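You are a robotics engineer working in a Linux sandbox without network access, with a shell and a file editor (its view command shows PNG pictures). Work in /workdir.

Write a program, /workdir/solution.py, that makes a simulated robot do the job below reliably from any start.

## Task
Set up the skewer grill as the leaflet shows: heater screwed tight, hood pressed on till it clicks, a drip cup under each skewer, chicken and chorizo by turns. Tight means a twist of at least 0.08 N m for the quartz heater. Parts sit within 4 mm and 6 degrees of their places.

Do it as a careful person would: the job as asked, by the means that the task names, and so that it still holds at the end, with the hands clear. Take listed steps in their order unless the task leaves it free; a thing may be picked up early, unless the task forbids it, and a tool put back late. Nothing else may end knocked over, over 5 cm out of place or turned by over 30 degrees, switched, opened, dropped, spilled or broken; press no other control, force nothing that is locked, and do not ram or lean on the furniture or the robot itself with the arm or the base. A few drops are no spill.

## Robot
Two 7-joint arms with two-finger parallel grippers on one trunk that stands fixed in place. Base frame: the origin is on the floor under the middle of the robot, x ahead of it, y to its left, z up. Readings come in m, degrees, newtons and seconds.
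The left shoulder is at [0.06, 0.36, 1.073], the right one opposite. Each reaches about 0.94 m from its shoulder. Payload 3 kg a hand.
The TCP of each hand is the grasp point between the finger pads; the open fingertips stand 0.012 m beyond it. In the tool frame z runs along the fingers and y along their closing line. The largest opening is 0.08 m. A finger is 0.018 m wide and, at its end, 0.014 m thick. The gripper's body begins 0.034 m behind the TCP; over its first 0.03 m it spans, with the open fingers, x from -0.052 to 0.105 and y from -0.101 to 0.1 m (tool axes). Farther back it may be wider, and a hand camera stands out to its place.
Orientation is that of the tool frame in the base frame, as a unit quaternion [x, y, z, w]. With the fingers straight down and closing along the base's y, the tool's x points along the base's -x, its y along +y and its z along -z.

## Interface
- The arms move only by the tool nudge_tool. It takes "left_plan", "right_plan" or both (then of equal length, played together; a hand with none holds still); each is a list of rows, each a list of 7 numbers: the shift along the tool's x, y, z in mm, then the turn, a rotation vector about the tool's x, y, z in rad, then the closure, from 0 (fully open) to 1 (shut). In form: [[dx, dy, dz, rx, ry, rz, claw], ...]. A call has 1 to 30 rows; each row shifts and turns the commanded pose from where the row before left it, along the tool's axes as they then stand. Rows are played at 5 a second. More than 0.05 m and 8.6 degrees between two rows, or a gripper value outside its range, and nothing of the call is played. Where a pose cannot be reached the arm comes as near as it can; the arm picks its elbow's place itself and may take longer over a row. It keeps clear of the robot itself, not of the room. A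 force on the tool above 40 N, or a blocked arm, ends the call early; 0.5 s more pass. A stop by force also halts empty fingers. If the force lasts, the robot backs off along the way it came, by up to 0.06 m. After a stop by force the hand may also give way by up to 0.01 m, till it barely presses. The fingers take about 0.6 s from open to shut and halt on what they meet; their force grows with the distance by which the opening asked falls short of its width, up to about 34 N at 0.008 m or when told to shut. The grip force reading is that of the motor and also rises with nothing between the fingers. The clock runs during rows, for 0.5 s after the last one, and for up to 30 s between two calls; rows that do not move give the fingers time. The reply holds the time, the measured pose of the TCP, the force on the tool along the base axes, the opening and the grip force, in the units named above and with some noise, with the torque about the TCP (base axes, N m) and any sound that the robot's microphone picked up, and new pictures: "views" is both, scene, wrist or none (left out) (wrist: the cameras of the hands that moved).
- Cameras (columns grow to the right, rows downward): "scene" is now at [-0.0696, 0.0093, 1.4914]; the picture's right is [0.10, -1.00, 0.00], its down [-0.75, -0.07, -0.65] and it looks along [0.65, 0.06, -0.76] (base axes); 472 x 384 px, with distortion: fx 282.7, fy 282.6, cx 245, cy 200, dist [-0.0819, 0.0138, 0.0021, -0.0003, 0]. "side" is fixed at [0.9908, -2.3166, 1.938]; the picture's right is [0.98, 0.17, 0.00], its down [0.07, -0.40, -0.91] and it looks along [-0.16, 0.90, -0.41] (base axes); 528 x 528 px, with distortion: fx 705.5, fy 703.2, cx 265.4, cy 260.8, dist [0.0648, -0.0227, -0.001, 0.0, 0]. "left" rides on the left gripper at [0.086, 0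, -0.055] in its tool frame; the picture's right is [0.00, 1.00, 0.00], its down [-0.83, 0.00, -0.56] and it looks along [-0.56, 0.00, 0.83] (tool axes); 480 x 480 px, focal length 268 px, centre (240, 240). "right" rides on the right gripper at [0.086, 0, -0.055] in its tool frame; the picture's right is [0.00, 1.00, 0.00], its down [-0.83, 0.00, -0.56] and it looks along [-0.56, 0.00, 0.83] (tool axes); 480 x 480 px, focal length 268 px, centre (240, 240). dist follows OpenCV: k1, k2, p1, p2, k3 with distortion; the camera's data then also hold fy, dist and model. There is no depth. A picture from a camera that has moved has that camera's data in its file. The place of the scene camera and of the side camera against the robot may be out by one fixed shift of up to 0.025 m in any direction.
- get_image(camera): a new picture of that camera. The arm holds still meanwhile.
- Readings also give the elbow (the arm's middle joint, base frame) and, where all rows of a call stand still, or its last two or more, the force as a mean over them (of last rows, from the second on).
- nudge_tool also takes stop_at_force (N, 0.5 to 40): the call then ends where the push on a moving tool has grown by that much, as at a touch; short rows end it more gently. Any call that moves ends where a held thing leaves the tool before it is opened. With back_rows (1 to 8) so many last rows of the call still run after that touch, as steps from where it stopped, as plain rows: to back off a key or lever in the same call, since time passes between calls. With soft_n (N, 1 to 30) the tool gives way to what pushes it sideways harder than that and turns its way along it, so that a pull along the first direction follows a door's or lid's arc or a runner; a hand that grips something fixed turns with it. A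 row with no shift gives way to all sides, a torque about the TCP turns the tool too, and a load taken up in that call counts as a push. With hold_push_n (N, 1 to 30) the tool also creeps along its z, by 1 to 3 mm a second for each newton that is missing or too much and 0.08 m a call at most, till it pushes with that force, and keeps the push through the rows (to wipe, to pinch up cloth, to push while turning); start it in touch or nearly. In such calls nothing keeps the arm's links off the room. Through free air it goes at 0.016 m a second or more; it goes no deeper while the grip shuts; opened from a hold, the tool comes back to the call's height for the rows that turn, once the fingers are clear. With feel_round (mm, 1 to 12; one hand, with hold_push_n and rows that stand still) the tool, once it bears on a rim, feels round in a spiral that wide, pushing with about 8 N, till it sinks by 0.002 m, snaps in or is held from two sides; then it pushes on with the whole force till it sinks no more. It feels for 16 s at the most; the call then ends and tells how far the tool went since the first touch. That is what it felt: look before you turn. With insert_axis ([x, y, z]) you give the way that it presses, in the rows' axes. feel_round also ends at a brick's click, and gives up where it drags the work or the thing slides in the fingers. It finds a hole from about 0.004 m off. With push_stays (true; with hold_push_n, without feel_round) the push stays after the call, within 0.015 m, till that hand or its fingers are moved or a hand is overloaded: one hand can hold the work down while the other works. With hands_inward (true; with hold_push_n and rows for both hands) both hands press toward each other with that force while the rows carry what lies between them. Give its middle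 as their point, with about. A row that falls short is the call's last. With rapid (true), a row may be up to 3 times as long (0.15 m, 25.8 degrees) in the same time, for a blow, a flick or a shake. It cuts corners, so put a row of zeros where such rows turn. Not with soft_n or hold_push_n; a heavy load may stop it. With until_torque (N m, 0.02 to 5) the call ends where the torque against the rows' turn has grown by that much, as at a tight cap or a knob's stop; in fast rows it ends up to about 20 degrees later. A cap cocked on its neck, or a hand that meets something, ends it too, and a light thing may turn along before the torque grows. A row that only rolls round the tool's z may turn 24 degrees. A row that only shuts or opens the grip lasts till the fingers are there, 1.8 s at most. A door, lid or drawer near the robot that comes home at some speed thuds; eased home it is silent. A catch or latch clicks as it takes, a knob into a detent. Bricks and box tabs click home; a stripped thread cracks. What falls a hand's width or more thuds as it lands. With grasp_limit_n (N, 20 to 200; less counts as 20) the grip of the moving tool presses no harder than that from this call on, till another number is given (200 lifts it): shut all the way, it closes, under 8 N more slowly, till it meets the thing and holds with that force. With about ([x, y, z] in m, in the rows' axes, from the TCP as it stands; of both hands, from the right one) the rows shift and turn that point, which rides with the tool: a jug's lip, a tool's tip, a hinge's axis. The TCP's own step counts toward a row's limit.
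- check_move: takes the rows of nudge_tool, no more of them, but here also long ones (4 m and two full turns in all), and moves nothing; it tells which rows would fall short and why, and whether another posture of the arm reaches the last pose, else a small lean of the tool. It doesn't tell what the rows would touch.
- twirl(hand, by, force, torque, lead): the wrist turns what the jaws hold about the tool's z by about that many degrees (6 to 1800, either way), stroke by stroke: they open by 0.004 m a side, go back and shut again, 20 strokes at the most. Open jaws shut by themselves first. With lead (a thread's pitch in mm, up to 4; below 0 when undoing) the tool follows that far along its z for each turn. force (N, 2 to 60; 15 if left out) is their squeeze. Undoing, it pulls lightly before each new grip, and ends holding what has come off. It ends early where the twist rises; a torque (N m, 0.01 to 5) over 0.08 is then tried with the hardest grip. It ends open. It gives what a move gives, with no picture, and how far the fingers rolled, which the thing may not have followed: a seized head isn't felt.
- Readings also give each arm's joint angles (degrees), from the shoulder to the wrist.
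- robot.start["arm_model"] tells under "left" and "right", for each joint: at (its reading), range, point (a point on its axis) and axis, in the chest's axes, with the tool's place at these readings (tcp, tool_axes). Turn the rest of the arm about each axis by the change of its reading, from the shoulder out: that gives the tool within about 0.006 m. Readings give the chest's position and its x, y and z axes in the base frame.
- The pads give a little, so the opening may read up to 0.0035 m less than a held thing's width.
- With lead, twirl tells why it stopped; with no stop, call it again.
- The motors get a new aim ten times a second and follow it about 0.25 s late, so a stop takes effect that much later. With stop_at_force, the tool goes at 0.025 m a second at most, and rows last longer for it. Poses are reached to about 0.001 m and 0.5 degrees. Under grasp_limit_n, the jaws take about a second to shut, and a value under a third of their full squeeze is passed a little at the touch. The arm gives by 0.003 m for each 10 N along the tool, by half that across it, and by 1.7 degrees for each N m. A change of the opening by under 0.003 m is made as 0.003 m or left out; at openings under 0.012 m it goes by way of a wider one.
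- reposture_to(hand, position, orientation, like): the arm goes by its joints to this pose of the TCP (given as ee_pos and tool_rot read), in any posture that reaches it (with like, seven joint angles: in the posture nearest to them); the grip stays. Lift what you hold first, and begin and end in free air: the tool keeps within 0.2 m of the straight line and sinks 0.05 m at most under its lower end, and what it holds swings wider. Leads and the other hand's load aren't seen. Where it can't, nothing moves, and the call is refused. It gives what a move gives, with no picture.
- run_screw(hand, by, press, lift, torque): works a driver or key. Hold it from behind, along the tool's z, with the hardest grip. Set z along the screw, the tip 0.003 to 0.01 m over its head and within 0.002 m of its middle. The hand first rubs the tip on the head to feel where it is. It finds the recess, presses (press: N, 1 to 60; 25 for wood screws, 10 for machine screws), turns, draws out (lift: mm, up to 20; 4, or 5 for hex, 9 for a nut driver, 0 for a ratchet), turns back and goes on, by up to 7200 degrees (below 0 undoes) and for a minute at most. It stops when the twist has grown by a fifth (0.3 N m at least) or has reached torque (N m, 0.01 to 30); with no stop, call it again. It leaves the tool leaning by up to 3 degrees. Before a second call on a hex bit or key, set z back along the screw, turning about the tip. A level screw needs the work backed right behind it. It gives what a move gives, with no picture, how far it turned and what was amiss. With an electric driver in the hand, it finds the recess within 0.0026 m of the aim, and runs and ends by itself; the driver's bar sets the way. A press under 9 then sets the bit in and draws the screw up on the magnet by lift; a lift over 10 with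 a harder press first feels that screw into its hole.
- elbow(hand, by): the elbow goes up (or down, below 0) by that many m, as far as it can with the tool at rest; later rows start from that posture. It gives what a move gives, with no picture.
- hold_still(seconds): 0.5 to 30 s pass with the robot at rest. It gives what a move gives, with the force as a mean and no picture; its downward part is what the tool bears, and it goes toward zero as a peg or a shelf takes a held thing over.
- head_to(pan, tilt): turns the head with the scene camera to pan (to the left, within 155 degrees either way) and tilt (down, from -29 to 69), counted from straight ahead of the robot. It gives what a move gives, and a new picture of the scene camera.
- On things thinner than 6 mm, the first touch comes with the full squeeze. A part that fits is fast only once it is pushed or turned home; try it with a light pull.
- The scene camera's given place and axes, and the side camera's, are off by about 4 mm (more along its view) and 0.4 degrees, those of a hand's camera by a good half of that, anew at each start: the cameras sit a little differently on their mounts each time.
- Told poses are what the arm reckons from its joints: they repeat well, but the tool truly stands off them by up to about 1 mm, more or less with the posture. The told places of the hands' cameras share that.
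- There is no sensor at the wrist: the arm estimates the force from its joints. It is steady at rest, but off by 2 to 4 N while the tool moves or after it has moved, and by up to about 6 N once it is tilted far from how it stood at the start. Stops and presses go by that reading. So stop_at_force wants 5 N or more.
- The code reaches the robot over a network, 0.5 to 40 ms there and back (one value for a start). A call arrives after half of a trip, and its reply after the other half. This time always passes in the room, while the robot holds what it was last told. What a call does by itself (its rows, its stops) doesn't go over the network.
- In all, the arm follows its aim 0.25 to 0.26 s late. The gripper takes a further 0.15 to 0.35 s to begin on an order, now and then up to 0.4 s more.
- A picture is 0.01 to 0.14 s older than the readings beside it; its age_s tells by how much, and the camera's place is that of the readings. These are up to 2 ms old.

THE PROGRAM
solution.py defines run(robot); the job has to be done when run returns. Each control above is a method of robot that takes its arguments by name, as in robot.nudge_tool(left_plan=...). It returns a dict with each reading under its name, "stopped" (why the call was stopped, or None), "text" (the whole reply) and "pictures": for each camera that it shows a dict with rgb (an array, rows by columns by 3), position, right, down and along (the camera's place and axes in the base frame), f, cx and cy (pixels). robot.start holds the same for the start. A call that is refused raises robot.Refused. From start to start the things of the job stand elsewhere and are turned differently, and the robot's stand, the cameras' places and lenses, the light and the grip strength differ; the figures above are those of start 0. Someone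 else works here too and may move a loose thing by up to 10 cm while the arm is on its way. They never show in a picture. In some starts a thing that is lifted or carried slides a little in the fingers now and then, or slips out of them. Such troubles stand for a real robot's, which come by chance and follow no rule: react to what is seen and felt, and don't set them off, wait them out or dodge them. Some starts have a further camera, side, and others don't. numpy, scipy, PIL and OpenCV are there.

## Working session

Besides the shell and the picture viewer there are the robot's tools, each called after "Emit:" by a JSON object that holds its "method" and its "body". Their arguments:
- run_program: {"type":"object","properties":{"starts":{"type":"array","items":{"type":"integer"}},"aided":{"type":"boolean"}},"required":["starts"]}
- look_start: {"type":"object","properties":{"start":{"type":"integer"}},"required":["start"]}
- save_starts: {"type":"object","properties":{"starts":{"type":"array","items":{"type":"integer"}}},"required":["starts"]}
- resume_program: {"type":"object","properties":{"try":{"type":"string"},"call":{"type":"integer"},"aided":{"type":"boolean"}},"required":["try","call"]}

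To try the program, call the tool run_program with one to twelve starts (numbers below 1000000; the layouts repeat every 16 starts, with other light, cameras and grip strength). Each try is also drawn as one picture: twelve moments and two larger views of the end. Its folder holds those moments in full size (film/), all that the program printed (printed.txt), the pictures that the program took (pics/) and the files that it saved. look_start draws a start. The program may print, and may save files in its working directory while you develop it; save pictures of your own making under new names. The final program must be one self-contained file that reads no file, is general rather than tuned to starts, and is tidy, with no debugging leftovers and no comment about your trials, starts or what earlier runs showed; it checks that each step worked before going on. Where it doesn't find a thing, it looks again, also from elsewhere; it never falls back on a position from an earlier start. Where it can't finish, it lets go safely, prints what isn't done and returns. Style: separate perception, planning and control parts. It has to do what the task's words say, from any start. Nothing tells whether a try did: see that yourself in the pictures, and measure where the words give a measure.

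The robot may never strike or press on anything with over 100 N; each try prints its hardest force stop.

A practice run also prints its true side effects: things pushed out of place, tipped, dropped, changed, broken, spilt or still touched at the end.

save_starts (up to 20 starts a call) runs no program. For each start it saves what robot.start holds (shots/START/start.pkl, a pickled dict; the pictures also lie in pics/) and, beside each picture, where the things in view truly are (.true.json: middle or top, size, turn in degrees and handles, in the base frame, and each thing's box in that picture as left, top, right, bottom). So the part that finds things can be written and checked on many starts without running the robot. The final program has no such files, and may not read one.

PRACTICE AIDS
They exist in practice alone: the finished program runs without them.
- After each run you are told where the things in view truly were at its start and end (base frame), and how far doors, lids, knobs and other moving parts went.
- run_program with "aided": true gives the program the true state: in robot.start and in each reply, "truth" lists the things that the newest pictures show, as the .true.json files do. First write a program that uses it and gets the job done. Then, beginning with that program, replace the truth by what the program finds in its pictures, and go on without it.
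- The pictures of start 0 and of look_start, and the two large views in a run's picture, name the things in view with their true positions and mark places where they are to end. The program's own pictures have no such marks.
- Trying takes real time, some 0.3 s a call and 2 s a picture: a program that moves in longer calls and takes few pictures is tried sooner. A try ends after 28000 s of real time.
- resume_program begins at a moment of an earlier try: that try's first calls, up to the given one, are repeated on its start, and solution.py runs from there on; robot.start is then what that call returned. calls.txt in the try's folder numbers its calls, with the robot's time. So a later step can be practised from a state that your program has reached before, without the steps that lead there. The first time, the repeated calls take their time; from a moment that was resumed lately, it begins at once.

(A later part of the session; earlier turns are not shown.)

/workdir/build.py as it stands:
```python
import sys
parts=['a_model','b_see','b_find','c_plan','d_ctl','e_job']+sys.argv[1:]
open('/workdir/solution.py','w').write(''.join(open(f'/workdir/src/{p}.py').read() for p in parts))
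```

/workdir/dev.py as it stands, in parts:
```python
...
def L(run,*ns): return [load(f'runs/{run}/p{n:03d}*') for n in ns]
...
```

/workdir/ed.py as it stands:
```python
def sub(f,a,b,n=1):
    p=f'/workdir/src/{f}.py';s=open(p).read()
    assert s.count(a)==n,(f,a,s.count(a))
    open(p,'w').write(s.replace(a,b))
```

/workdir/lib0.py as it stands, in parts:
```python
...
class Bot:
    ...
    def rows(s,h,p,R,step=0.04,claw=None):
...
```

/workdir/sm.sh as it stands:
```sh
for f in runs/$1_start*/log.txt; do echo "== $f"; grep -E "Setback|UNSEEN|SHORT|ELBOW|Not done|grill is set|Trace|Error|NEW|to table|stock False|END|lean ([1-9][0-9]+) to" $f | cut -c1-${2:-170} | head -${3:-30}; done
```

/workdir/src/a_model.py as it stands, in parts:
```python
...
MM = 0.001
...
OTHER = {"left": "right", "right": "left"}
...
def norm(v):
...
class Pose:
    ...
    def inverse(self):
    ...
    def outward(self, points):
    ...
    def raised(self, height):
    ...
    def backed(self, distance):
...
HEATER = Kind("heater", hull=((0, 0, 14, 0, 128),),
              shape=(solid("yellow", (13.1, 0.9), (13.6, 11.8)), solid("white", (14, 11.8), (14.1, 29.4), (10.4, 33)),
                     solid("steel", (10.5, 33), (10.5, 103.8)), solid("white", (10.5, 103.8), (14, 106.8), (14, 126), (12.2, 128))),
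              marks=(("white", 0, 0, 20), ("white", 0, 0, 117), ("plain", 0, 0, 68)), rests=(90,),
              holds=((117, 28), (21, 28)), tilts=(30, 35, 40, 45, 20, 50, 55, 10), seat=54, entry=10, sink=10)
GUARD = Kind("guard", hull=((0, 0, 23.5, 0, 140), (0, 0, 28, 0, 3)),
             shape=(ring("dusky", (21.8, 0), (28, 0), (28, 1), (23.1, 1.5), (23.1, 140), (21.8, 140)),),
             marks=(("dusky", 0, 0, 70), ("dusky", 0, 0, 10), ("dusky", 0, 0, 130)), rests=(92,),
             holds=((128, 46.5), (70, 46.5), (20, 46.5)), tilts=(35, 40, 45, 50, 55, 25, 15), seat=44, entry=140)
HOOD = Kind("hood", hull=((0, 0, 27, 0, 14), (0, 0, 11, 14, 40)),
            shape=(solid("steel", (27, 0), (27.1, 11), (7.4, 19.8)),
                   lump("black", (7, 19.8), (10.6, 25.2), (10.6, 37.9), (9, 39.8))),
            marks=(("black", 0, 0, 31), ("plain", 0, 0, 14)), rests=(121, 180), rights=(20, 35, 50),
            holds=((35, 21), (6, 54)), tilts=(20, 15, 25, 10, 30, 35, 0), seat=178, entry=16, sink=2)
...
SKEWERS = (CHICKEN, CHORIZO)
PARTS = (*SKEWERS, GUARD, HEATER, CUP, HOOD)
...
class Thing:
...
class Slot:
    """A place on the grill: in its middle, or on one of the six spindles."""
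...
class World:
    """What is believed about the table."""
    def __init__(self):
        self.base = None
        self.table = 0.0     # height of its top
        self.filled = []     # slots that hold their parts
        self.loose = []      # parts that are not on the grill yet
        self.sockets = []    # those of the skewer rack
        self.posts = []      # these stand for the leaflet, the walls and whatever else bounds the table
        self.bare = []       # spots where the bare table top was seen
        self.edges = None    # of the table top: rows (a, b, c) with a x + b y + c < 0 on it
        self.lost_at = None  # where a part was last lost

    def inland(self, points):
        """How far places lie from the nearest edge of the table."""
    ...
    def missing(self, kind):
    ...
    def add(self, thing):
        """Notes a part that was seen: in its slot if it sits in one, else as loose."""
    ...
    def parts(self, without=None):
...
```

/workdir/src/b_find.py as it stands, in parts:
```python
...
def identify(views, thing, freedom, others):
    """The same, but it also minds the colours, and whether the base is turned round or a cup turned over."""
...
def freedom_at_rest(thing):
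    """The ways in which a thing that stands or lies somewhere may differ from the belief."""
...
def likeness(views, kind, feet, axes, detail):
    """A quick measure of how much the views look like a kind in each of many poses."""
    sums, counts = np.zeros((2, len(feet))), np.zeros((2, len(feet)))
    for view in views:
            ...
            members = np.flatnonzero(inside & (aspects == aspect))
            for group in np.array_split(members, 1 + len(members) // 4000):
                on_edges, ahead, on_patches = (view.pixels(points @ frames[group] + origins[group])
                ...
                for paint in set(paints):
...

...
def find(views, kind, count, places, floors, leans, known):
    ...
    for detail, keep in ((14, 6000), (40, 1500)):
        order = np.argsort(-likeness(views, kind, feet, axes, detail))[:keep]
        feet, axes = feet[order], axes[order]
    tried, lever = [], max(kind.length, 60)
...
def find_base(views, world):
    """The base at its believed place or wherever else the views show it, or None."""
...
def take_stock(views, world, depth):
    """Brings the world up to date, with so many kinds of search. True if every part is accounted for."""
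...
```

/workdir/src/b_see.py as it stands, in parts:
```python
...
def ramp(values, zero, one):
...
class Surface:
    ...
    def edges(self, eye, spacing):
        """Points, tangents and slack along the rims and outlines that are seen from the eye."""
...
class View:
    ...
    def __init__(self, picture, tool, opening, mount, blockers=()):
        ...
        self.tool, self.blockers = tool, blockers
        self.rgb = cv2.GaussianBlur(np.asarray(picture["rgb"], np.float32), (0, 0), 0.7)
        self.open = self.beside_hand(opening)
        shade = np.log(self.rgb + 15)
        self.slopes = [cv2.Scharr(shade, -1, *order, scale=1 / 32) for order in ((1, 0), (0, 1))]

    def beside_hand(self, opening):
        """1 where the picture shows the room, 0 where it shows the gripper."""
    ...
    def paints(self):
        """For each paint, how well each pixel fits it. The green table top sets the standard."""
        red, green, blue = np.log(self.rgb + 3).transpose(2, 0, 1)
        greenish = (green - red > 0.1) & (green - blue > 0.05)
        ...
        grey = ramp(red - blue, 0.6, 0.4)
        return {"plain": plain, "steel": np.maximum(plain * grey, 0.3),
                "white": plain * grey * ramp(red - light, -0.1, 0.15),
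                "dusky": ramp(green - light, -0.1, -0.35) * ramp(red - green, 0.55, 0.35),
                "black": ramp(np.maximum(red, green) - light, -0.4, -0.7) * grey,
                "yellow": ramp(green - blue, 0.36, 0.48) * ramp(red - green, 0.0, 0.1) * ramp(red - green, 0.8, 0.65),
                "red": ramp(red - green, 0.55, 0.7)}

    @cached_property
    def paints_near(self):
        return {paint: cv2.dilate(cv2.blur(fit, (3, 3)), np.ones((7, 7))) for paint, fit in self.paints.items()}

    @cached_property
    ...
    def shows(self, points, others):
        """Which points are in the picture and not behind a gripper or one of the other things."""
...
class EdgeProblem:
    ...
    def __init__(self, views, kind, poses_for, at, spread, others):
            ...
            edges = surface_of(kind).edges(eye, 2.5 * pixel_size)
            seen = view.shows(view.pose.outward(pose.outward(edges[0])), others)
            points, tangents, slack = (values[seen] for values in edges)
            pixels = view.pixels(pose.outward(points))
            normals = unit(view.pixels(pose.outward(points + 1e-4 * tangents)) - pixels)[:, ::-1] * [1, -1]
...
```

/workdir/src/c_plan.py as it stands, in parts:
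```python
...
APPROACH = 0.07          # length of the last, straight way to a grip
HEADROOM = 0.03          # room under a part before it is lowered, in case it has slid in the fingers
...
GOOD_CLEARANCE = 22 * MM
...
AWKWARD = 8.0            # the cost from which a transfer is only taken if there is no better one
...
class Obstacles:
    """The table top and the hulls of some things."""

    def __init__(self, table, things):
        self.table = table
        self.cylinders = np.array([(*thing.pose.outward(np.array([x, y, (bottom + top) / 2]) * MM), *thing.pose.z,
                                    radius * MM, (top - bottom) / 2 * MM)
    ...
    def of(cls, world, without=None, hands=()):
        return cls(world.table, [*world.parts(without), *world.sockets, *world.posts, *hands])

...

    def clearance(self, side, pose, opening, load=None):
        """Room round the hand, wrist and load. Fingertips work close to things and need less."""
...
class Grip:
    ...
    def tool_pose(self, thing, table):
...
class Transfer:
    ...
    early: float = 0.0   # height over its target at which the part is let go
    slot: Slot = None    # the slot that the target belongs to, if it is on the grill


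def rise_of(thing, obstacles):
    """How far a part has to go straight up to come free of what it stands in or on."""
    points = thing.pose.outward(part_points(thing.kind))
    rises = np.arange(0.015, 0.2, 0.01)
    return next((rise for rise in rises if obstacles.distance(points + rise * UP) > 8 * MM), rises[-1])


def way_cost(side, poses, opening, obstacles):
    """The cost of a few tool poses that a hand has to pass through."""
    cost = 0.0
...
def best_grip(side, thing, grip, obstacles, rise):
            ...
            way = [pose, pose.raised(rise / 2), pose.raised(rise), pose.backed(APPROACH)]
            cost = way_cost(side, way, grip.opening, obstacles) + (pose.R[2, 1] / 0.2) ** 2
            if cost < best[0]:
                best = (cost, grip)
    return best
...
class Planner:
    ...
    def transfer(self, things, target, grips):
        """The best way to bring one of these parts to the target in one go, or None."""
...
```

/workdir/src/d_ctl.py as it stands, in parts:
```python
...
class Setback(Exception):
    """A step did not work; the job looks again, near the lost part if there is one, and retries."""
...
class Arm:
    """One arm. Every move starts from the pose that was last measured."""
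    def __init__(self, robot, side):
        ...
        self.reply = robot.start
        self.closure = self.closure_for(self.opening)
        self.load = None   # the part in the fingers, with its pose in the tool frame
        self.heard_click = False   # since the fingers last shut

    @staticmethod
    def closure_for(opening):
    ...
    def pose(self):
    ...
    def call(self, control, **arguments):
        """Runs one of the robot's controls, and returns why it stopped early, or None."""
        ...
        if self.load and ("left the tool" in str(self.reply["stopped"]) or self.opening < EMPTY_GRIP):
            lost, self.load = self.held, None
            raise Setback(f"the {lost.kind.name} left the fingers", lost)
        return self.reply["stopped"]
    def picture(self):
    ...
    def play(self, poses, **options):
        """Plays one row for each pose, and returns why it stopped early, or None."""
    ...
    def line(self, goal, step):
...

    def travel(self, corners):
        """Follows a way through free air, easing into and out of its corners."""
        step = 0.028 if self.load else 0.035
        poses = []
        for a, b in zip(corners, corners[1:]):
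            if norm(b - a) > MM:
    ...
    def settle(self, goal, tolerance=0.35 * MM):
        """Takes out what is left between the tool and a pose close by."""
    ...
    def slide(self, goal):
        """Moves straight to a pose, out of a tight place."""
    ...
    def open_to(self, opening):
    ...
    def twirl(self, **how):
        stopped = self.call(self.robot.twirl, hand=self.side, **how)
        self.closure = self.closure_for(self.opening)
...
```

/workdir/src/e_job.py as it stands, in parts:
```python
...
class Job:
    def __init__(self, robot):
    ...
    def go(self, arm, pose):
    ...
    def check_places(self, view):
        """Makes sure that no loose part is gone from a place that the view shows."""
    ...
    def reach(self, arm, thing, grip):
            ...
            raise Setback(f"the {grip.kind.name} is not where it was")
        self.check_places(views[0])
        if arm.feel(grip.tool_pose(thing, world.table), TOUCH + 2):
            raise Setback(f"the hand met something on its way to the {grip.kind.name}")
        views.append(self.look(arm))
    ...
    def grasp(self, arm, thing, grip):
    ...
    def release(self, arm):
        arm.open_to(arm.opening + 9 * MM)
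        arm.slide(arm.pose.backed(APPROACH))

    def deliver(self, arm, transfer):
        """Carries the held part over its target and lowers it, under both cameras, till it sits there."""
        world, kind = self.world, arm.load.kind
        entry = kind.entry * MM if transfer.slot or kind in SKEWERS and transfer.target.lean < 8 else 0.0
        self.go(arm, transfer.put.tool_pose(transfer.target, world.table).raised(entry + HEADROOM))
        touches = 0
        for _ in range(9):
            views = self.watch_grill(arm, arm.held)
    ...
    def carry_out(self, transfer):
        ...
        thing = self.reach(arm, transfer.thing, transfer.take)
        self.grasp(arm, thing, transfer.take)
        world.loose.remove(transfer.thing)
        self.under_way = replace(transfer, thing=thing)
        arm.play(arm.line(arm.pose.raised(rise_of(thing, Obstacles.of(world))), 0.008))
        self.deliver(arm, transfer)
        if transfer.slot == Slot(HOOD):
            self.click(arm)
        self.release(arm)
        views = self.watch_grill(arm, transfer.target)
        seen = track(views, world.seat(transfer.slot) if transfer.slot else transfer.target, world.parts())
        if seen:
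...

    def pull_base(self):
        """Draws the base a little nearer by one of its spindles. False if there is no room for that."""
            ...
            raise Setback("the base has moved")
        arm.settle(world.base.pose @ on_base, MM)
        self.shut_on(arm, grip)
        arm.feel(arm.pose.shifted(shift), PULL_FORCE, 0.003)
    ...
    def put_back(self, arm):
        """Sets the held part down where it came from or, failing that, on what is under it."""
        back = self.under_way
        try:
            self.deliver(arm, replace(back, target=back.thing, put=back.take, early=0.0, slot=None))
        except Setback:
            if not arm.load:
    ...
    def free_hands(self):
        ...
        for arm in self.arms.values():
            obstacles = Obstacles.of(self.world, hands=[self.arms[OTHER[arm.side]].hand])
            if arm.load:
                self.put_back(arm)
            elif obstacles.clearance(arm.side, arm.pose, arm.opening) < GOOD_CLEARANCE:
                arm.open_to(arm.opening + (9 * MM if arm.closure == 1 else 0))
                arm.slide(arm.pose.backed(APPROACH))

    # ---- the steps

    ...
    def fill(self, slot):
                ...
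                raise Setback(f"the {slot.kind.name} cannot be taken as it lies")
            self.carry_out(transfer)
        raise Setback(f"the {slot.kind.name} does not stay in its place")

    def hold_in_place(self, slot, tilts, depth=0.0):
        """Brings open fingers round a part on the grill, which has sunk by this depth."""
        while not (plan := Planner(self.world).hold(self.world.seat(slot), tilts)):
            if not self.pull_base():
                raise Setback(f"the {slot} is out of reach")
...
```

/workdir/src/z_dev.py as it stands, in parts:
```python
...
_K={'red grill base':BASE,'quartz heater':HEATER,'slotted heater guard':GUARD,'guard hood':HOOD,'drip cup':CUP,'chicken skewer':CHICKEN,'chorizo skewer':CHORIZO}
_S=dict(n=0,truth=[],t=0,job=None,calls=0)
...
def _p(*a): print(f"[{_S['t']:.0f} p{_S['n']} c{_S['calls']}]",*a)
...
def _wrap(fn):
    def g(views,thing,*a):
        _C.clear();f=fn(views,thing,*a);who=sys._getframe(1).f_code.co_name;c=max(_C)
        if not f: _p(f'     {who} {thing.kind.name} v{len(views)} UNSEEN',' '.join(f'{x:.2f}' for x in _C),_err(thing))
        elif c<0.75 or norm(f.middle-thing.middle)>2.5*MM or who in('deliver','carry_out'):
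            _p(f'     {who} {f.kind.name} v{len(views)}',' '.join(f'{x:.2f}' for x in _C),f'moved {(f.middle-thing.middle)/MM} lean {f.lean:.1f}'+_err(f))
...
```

View /workdir/v/a.png

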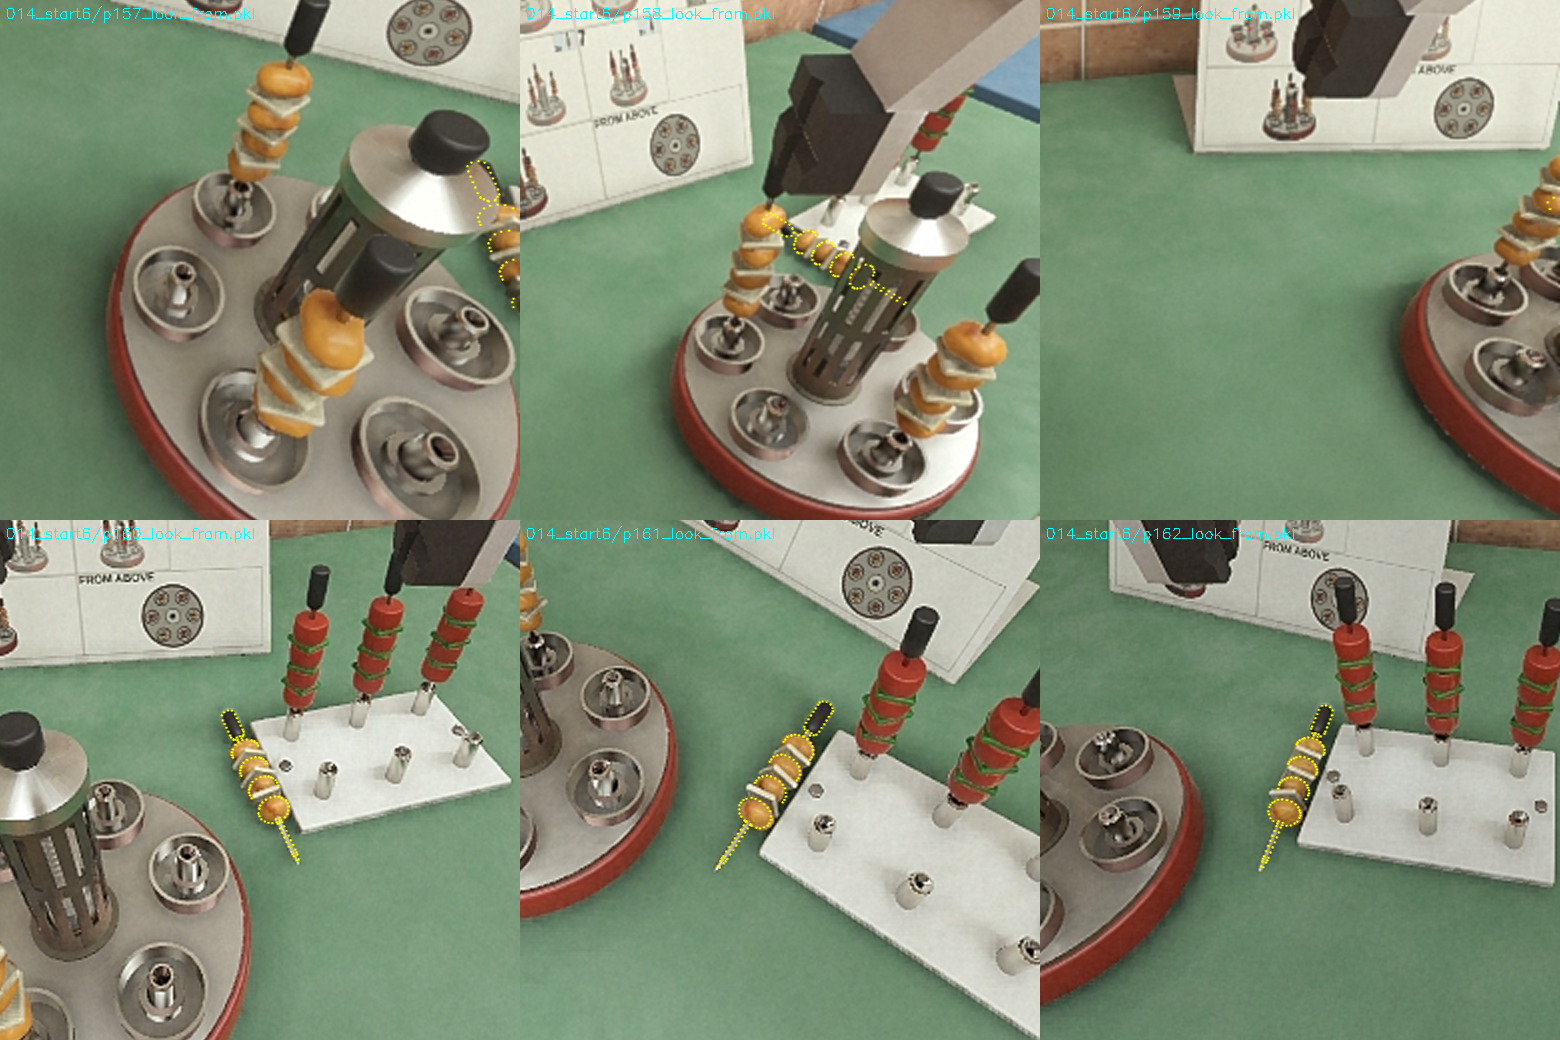

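```bash
cd /workdir && cat > t2.py <<'EOF'
from ed import sub
sub('b_see','''        self.rgb = cv2.GaussianBlur(np.asarray(picture["rgb"], np.float32), (0, 0), 0.7)
        self.open = self.beside_hand(opening)
        shade = np.log(self.rgb + 15)
        self.slopes = [cv2.Scharr(shade, -1, *order, scale=1 / 32) for order in ((1, 0), (0, 1))]
''','''        self.rgb = np.asarray(picture["rgb"])
        self.open = self.beside_hand(opening)
        shade = self.log_colours(15)
        self.slopes = [cv2.Scharr(shade, -1, *order, scale=1 / 32) for order in ((1, 0), (0, 1))]

    def log_colours(self, floor):
        return np.log(cv2.GaussianBlur(self.rgb.astype(np.float32), (0, 0), 0.7) + floor)
''')
sub('b_see','np.log(self.rgb + 3).transpose','self.log_colours(3).transpose')
sub('b_see','''        return {"plain": plain, "steel": np.maximum(plain * grey, 0.3),
                "white": plain * grey * ramp(red - light, -0.1, 0.15),
                "dusky": ramp(green - light, -0.1, -0.35) * ramp(red - green, 0.55, 0.35),
                "black": ramp(np.maximum(red, green) - light, -0.4, -0.7) * grey,
                "yellow": ramp(green - blue, 0.36, 0.48) * ramp(red - green, 0.0, 0.1) * ramp(red - green, 0.8, 0.65),
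                "red": ramp(red - green, 0.55, 0.7)}
''','''        fits = {"plain": plain, "steel": np.maximum(plain * grey, 0.3),
                "white": plain * grey * ramp(red - light, -0.1, 0.15),
                "dusky": ramp(green - light, -0.1, -0.35) * ramp(red - green, 0.55, 0.35),
                "black": ramp(np.maximum(red, green) - light, -0.4, -0.7) * grey,
                "yellow": ramp(green - blue, 0.36, 0.48) * ramp(red - green, 0.0, 0.1) * ramp(red - green, 0.8, 0.65),
                "red": ramp(red - green, 0.55, 0.7)}
        return {paint: fit.astype(np.float16) for paint, fit in fits.items()}
''')
sub('b_see','''        return {paint: cv2.dilate(cv2.blur(fit, (3, 3)), np.ones((7, 7))) for paint, fit in self.paints.items()}
''','''        return {paint: cv2.dilate(cv2.blur(fit.astype(np.float32), (3, 3)), np.ones((7, 7))).astype(np.float16)
                for paint, fit in self.paints.items()}
''')
sub('b_see','''            seen = view.shows(view.pose.outward(pose.outward(edges[0])), others)
            points, tangents, slack = (values[seen] for values in edges)
''','''            seen = np.flatnonzero(view.shows(view.pose.outward(pose.outward(edges[0])), others))
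            stride = 1 + int(spread * len(seen) * len(views) / 400)
            points, tangents, slack = (values[seen[::stride]] for values in edges)
''')
sub('b_find','len(members) // 4000','len(members) // 1000')
sub('b_find','''        order = np.argsort(-likeness(views, kind, feet, axes, detail))[:keep]
''','''        batches = np.array_split(np.arange(len(feet)), 1 + len(feet) // 50000)
        order = np.argsort(-np.concatenate([likeness(views, kind, feet[b], axes[b], detail) for b in batches]))[:keep]
''')
# plan the carry before the fingers shut, so that lifting and carrying are one motion
sub('e_job','''    def deliver(self, arm, transfer):
        """Carries the held part over its target and lowers it, under both cameras, till it sits there."""
        world, kind = self.world, arm.load.kind
        entry = kind.entry * MM if transfer.slot or kind in SKEWERS and transfer.target.lean < 8 else 0.0
        self.go(arm, transfer.put.tool_pose(transfer.target, world.table).raised(entry + HEADROOM))
        touches = 0
''','''    def lower(self, arm, transfer):
        """Lowers the held part, under both cameras, till it sits at its target."""
        world, kind, entry = self.world, arm.load.kind, transfer.entry
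        touches = 0
''')
sub('e_job','''        self.grasp(arm, thing, transfer.take)
        world.loose.remove(transfer.thing)
        self.under_way = replace(transfer, thing=thing)
        arm.play(arm.line(arm.pose.raised(rise_of(thing, Obstacles.of(world))), 0.008))
        self.deliver(arm, transfer)
''','''        world.loose.remove(transfer.thing)
        lifted = arm.pose.raised(rise_of(thing, Obstacles.of(world)))
        load = Thing(thing.kind, arm.pose.inverse() @ thing.pose)
        way = self.way(arm, lifted, transfer.hover(world.table), load)
        self.grasp(arm, thing, transfer.take)
        self.under_way = replace(transfer, thing=thing)
        arm.travel(way, lead_in=arm.line(lifted, 0.008))
        self.lower(arm, transfer)
''')
sub('e_job','''        back = self.under_way
        try:
            self.deliver(arm, replace(back, target=back.thing, put=back.take, early=0.0, slot=None))
''','''        back = replace(self.under_way, target=self.under_way.thing, put=self.under_way.take, early=0.0, slot=None)
        try:
            self.go(arm, back.hover(self.world.table))
            self.lower(arm, back)
''')
sub('c_plan','''    slot: Slot = None    # the slot that the target belongs to, if it is on the grill
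''','''    slot: Slot = None    # the slot that the target belongs to, if it is on the grill

    @property
    def entry(self):
        """The length of the guided way down to the target."""
        kind = self.target.kind
        return kind.entry * MM if self.slot or kind in SKEWERS and self.target.lean < 8 else 0.0

    def hover(self, table):
        """The tool pose from which the part is lowered."""
        return self.put.tool_pose(self.target, table).raised(self.entry + HEADROOM)
''')
sub('d_ctl','''    def travel(self, corners):
''','''    def travel(self, corners, lead_in=()):
''')
sub('d_ctl','''        poses = []
        for a, b in zip(corners''','''        poses = list(lead_in)
        for a, b in zip(corners''')
sub('e_job','''            obstacles = Obstacles.of(self.world, hands=[self.arms[OTHER[arm.side]].hand])
            if arm.load:
                self.put_back(arm)
            elif obstacles.clearance(arm.side, arm.pose, arm.opening) < GOOD_CLEARANCE:
                arm.open_to(arm.opening + (9 * MM if arm.closure == 1 else 0))
                arm.slide(arm.pose.backed(APPROACH))
''','''            if arm.load:
                self.put_back(arm)
            elif arm.at_part:
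                self.release(arm)
''')
sub('e_job','''        arm.open_to(arm.opening + 9 * MM)
        arm.slide(arm.pose.backed(APPROACH))
''','''        arm.open_to(arm.opening + (9 * MM if arm.closure == 1 else 0))
        arm.at_part = False
        arm.slide(arm.pose.backed(APPROACH))
''')
sub('e_job','''        self.check_places(views[0])
''','''        self.check_places(views[0])
        arm.at_part = True
''')
sub('e_job','''        arm.settle(world.base.pose @ on_base, MM)
''','''        arm.at_part = True
        arm.settle(world.base.pose @ on_base, MM)
''')
sub('d_ctl','''        self.load = None   # the part in the fingers, with its pose in the tool frame
''','''        self.load = None           # the part in the fingers, with its pose in the tool frame
        self.at_part = False       # whether the fingers have gone in round a part
''')
sub('d_ctl','''            lost, self.load = self.held, None
''','''            lost, self.load, self.at_part = self.held, None, False
''')
sub('d_ctl','''        self.closure = self.closure_for(self.opening)
        return stopped''','''        self.open_to(opening)
        return stopped''')
sub('d_ctl','''        stopped = self.call(self.robot.twirl''','''        opening = self.opening
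        stopped = self.call(self.robot.twirl''')
sub('z_dev',"'deliver','carry_out'","'lower','carry_out'")
sub('z_dev',"        if not f: _p(","        if not f and who=='take_stock':pass\n        elif not f: _p(")
EOF
python t2.py; cat > t.py <<'EOF'
from dev import *
import dev,resource
for r in sys.argv[1:]:
    vs=L(f'014_start{r}',*range(1,7));w=World();t=time.time()
    w.base=find_base(vs,w);w.table=w.base.pose.p[2];print(w.base.pose.p*1000,time.time()-t,end=' ')
    print(r,take_stock(vs,w,1),[(k.name,w.missing(k)) for k in PARTS if w.missing(k)],time.time()-t,resource.getrusage(0).ru_maxrss//1000,'MB')
    h=[t for v in vs for t in v.T if t.kind is HEATER][0];print('   heater',identify(vs,h,freedom_at_rest(h),[o for o in w.parts() if o.kind is not HEATER])[1])
EOF
python t.py 4 9 14 10 5 8 1 6
```

```text
[699.02 -32.31 741.37] 6.640678882598877 4 True [] 14.178293228149414 236 MB
   heater 0.8650204578962477
[691.25 -57.41 741.17] 6.328484296798706 9 True [] 12.604862213134766 242 MB
   heater 0.773045260346208
[694.05 -63.53 742.08] 6.022073030471802 14 True [] 13.059447526931763 250 MB
   heater 0.8730587188575328
[713.86 -47.79 741.68] 6.075299501419067 10 True [] 13.056371927261353 253 MB
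   heater 0.6611216090522403
[703.54 -50.38 744.45] 5.654020547866821 5 False [('heater', 1)] 11.73935341835022 255 MB
   heater 0.5979159828243674
[739.1  -70.96 739.61] 6.410269260406494 8 False [('heater', 1)] 15.230365753173828 255 MB
   heater 0.595917563382827
[671.33 -55.38 739.14] 5.917574882507324 1 True [] 12.113127946853638 255 MB
   heater 0.6994432971774901
[677.09 -43.22 740.25] 5.631670713424683 6 True [] 11.966445446014404 255 MB
   heater 0.8830256893485003
```

```bash
cd /workdir && cat > t2.py <<'EOF'
from ed import sub
sub('a_model','''("plain", 0, 0, 68)), rests=(90,),''','''("plain", 0, 0, 68)), clarity=0.53, rests=(90,),''')
sub('a_model','''        self.lost_at = None  # where a part was last lost
''','''        self.lost_at = None  # where a part was last lost
        self.shunned = []    # tool poses at which taking or putting has failed
''')
sub('c_plan','''    def __init__(self, table, things):
        self.table = table
''','''    def __init__(self, table, things, shunned=()):
        self.table, self.shunned = table, shunned
''')
sub('c_plan','*world.posts, *hands])','*world.posts, *hands], world.shunned)')
sub('c_plan','''    def clearance(self, side''','''    def failures(self, pose):
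        """How often a tool pose like this one has failed."""
        return sum(norm(pose.p - other.p) < 0.015 and np.trace(pose.R.T @ other.R) > 2.95 for other in self.shunned)

    def clearance(self, side''')
sub('c_plan','''            cost = way_cost(side, way, grip.opening, obstacles) + (pose.R[2, 1] / 0.2) ** 2
''','''            cost = way_cost(side, way, grip.opening, obstacles) + (pose.R[2, 1] / 0.2) ** 2
            cost += AWKWARD * obstacles.failures(pose)
''')
sub('e_job','''            self.carry_out(transfer)
''','''            try:
                self.carry_out(transfer)
            except Setback as setback:
                if not setback.lost:
                    self.shun(transfer)
                raise
''')
sub('e_job','''    def pull_base(self):''','''    def shun(self, transfer):
        """Notes the end of a transfer at which it failed, so that another grip is tried there next."""
        carried = self.arms[transfer.side].load is not None
        grip, thing = (transfer.put, transfer.target) if carried else (transfer.take, transfer.thing)
        self.world.shunned.append(grip.tool_pose(thing, self.world.table).raised(carried * transfer.early))

    def pull_base(self):''')
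EOF
python t2.py; cat > src/y_drop.py <<'EOF'

import os,random as _r
DROP={'heater':0.4,'guard':0.4,'hood':0.4,'cup':0.3,'chicken':0.6,'chorizo':0.6}
_play=Arm.play;_D=dict(done=set())
def _dplay(s,poses,**o):
    f=sys._getframe(1);j=_S['job']
    if f.f_code.co_name=='travel' and len(f.f_locals['lead_in']) and j.under_way.slot and j.under_way.slot not in _D['done'] and j.under_way.thing.lean<8:
        _D['done'].add(j.under_way.slot)
        if _r.random()<DROP[s.load.kind.name]:
            n0=len(f.f_locals['lead_in']);k=_r.randint(max(n0-1,1),min(len(poses)-2,n0+30));first=max(0,k-24)
            if first:_play(s,poses[:first])
            P=poses[first:k+4];rows=[]
            for i,(a,b) in enumerate(zip([s.pose,*P],P)):
                st=a.inverse()@b;rows.append([*map(float,st.p/MM),*map(float,Rotation.from_matrix(st.R).as_rotvec()),1.0 if i+first<k else s.closure_for(s.opening+0.006)])
            kind=s.load.kind;at=poses[k].outward(s.load.pose.p);load,s.load=s.load,None
            s.call(s.robot.nudge_tool,**{s.side+'_plan':rows});s.at_part=False;s.closure=rows[-1][-1]
            _p(f'DROP {kind.name} row {k}/{len(poses)} foot {at/MM}')
            raise Setback(f'the {kind.name} was let go',Thing(kind,s.pose@load.pose))
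    return _play(s,poses,**o)
Arm.play=_dplay
_att=Job.attempt
def _attempt(s,name,step):
    n=[0]
    def st():
        try: step()
        except Setback as e:
            if 'cannot be taken' in str(e) or 'is in sight' in str(e):
                print('GIVEUP',name,e);_p('GIVEUP',name,e);w=s.world;slot=step.args[0]
                return
            raise
    if 'screw' in name and Slot(HEATER) not in s.world.filled or 'hood' in name and Slot(GUARD) not in s.world.filled or 'press' in name and Slot(HOOD) not in s.world.filled:return True
    if not _att(s,name,st):_p('GIVEUP tries',name)
    return True
Job.attempt=_attempt
EOF
cat > t2.py <<'EOF'
from ed import sub
sub('z_dev','''    return r
_co=''','''    seen={}
    for v in views:
        for x in v.T:seen[(x['name'],*np.round(x['centre'],2))]=x
    for x in seen.values():
        k=_K.get(x['name'])
        if k and not any(t.kind is k and norm(t.middle-x['centre'])<0.013 for t in world.parts()):_p('   TRUTH unfound',k.name,x['centre'],x['tilt'])
    return r
_look=Job.look
def _lk(s,arm):
    v=_look(s,arm);v.T=_S['T'];return v
Job.look=_lk
_co=''')
sub('z_dev',"T=r.get('truth',[]);","T=_S['T']=r.get('truth',[]);")
sub('z_dev',"sys._getframe(2)","sys._getframe(3)")
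EOF
python t2.py; python build.py z_dev y_drop && python -c "import solution"; sed -i 's/Setback|/Setback|DROP|GIVEUP|TRUTH|/' sm.sh
```

```text
(no output)
```

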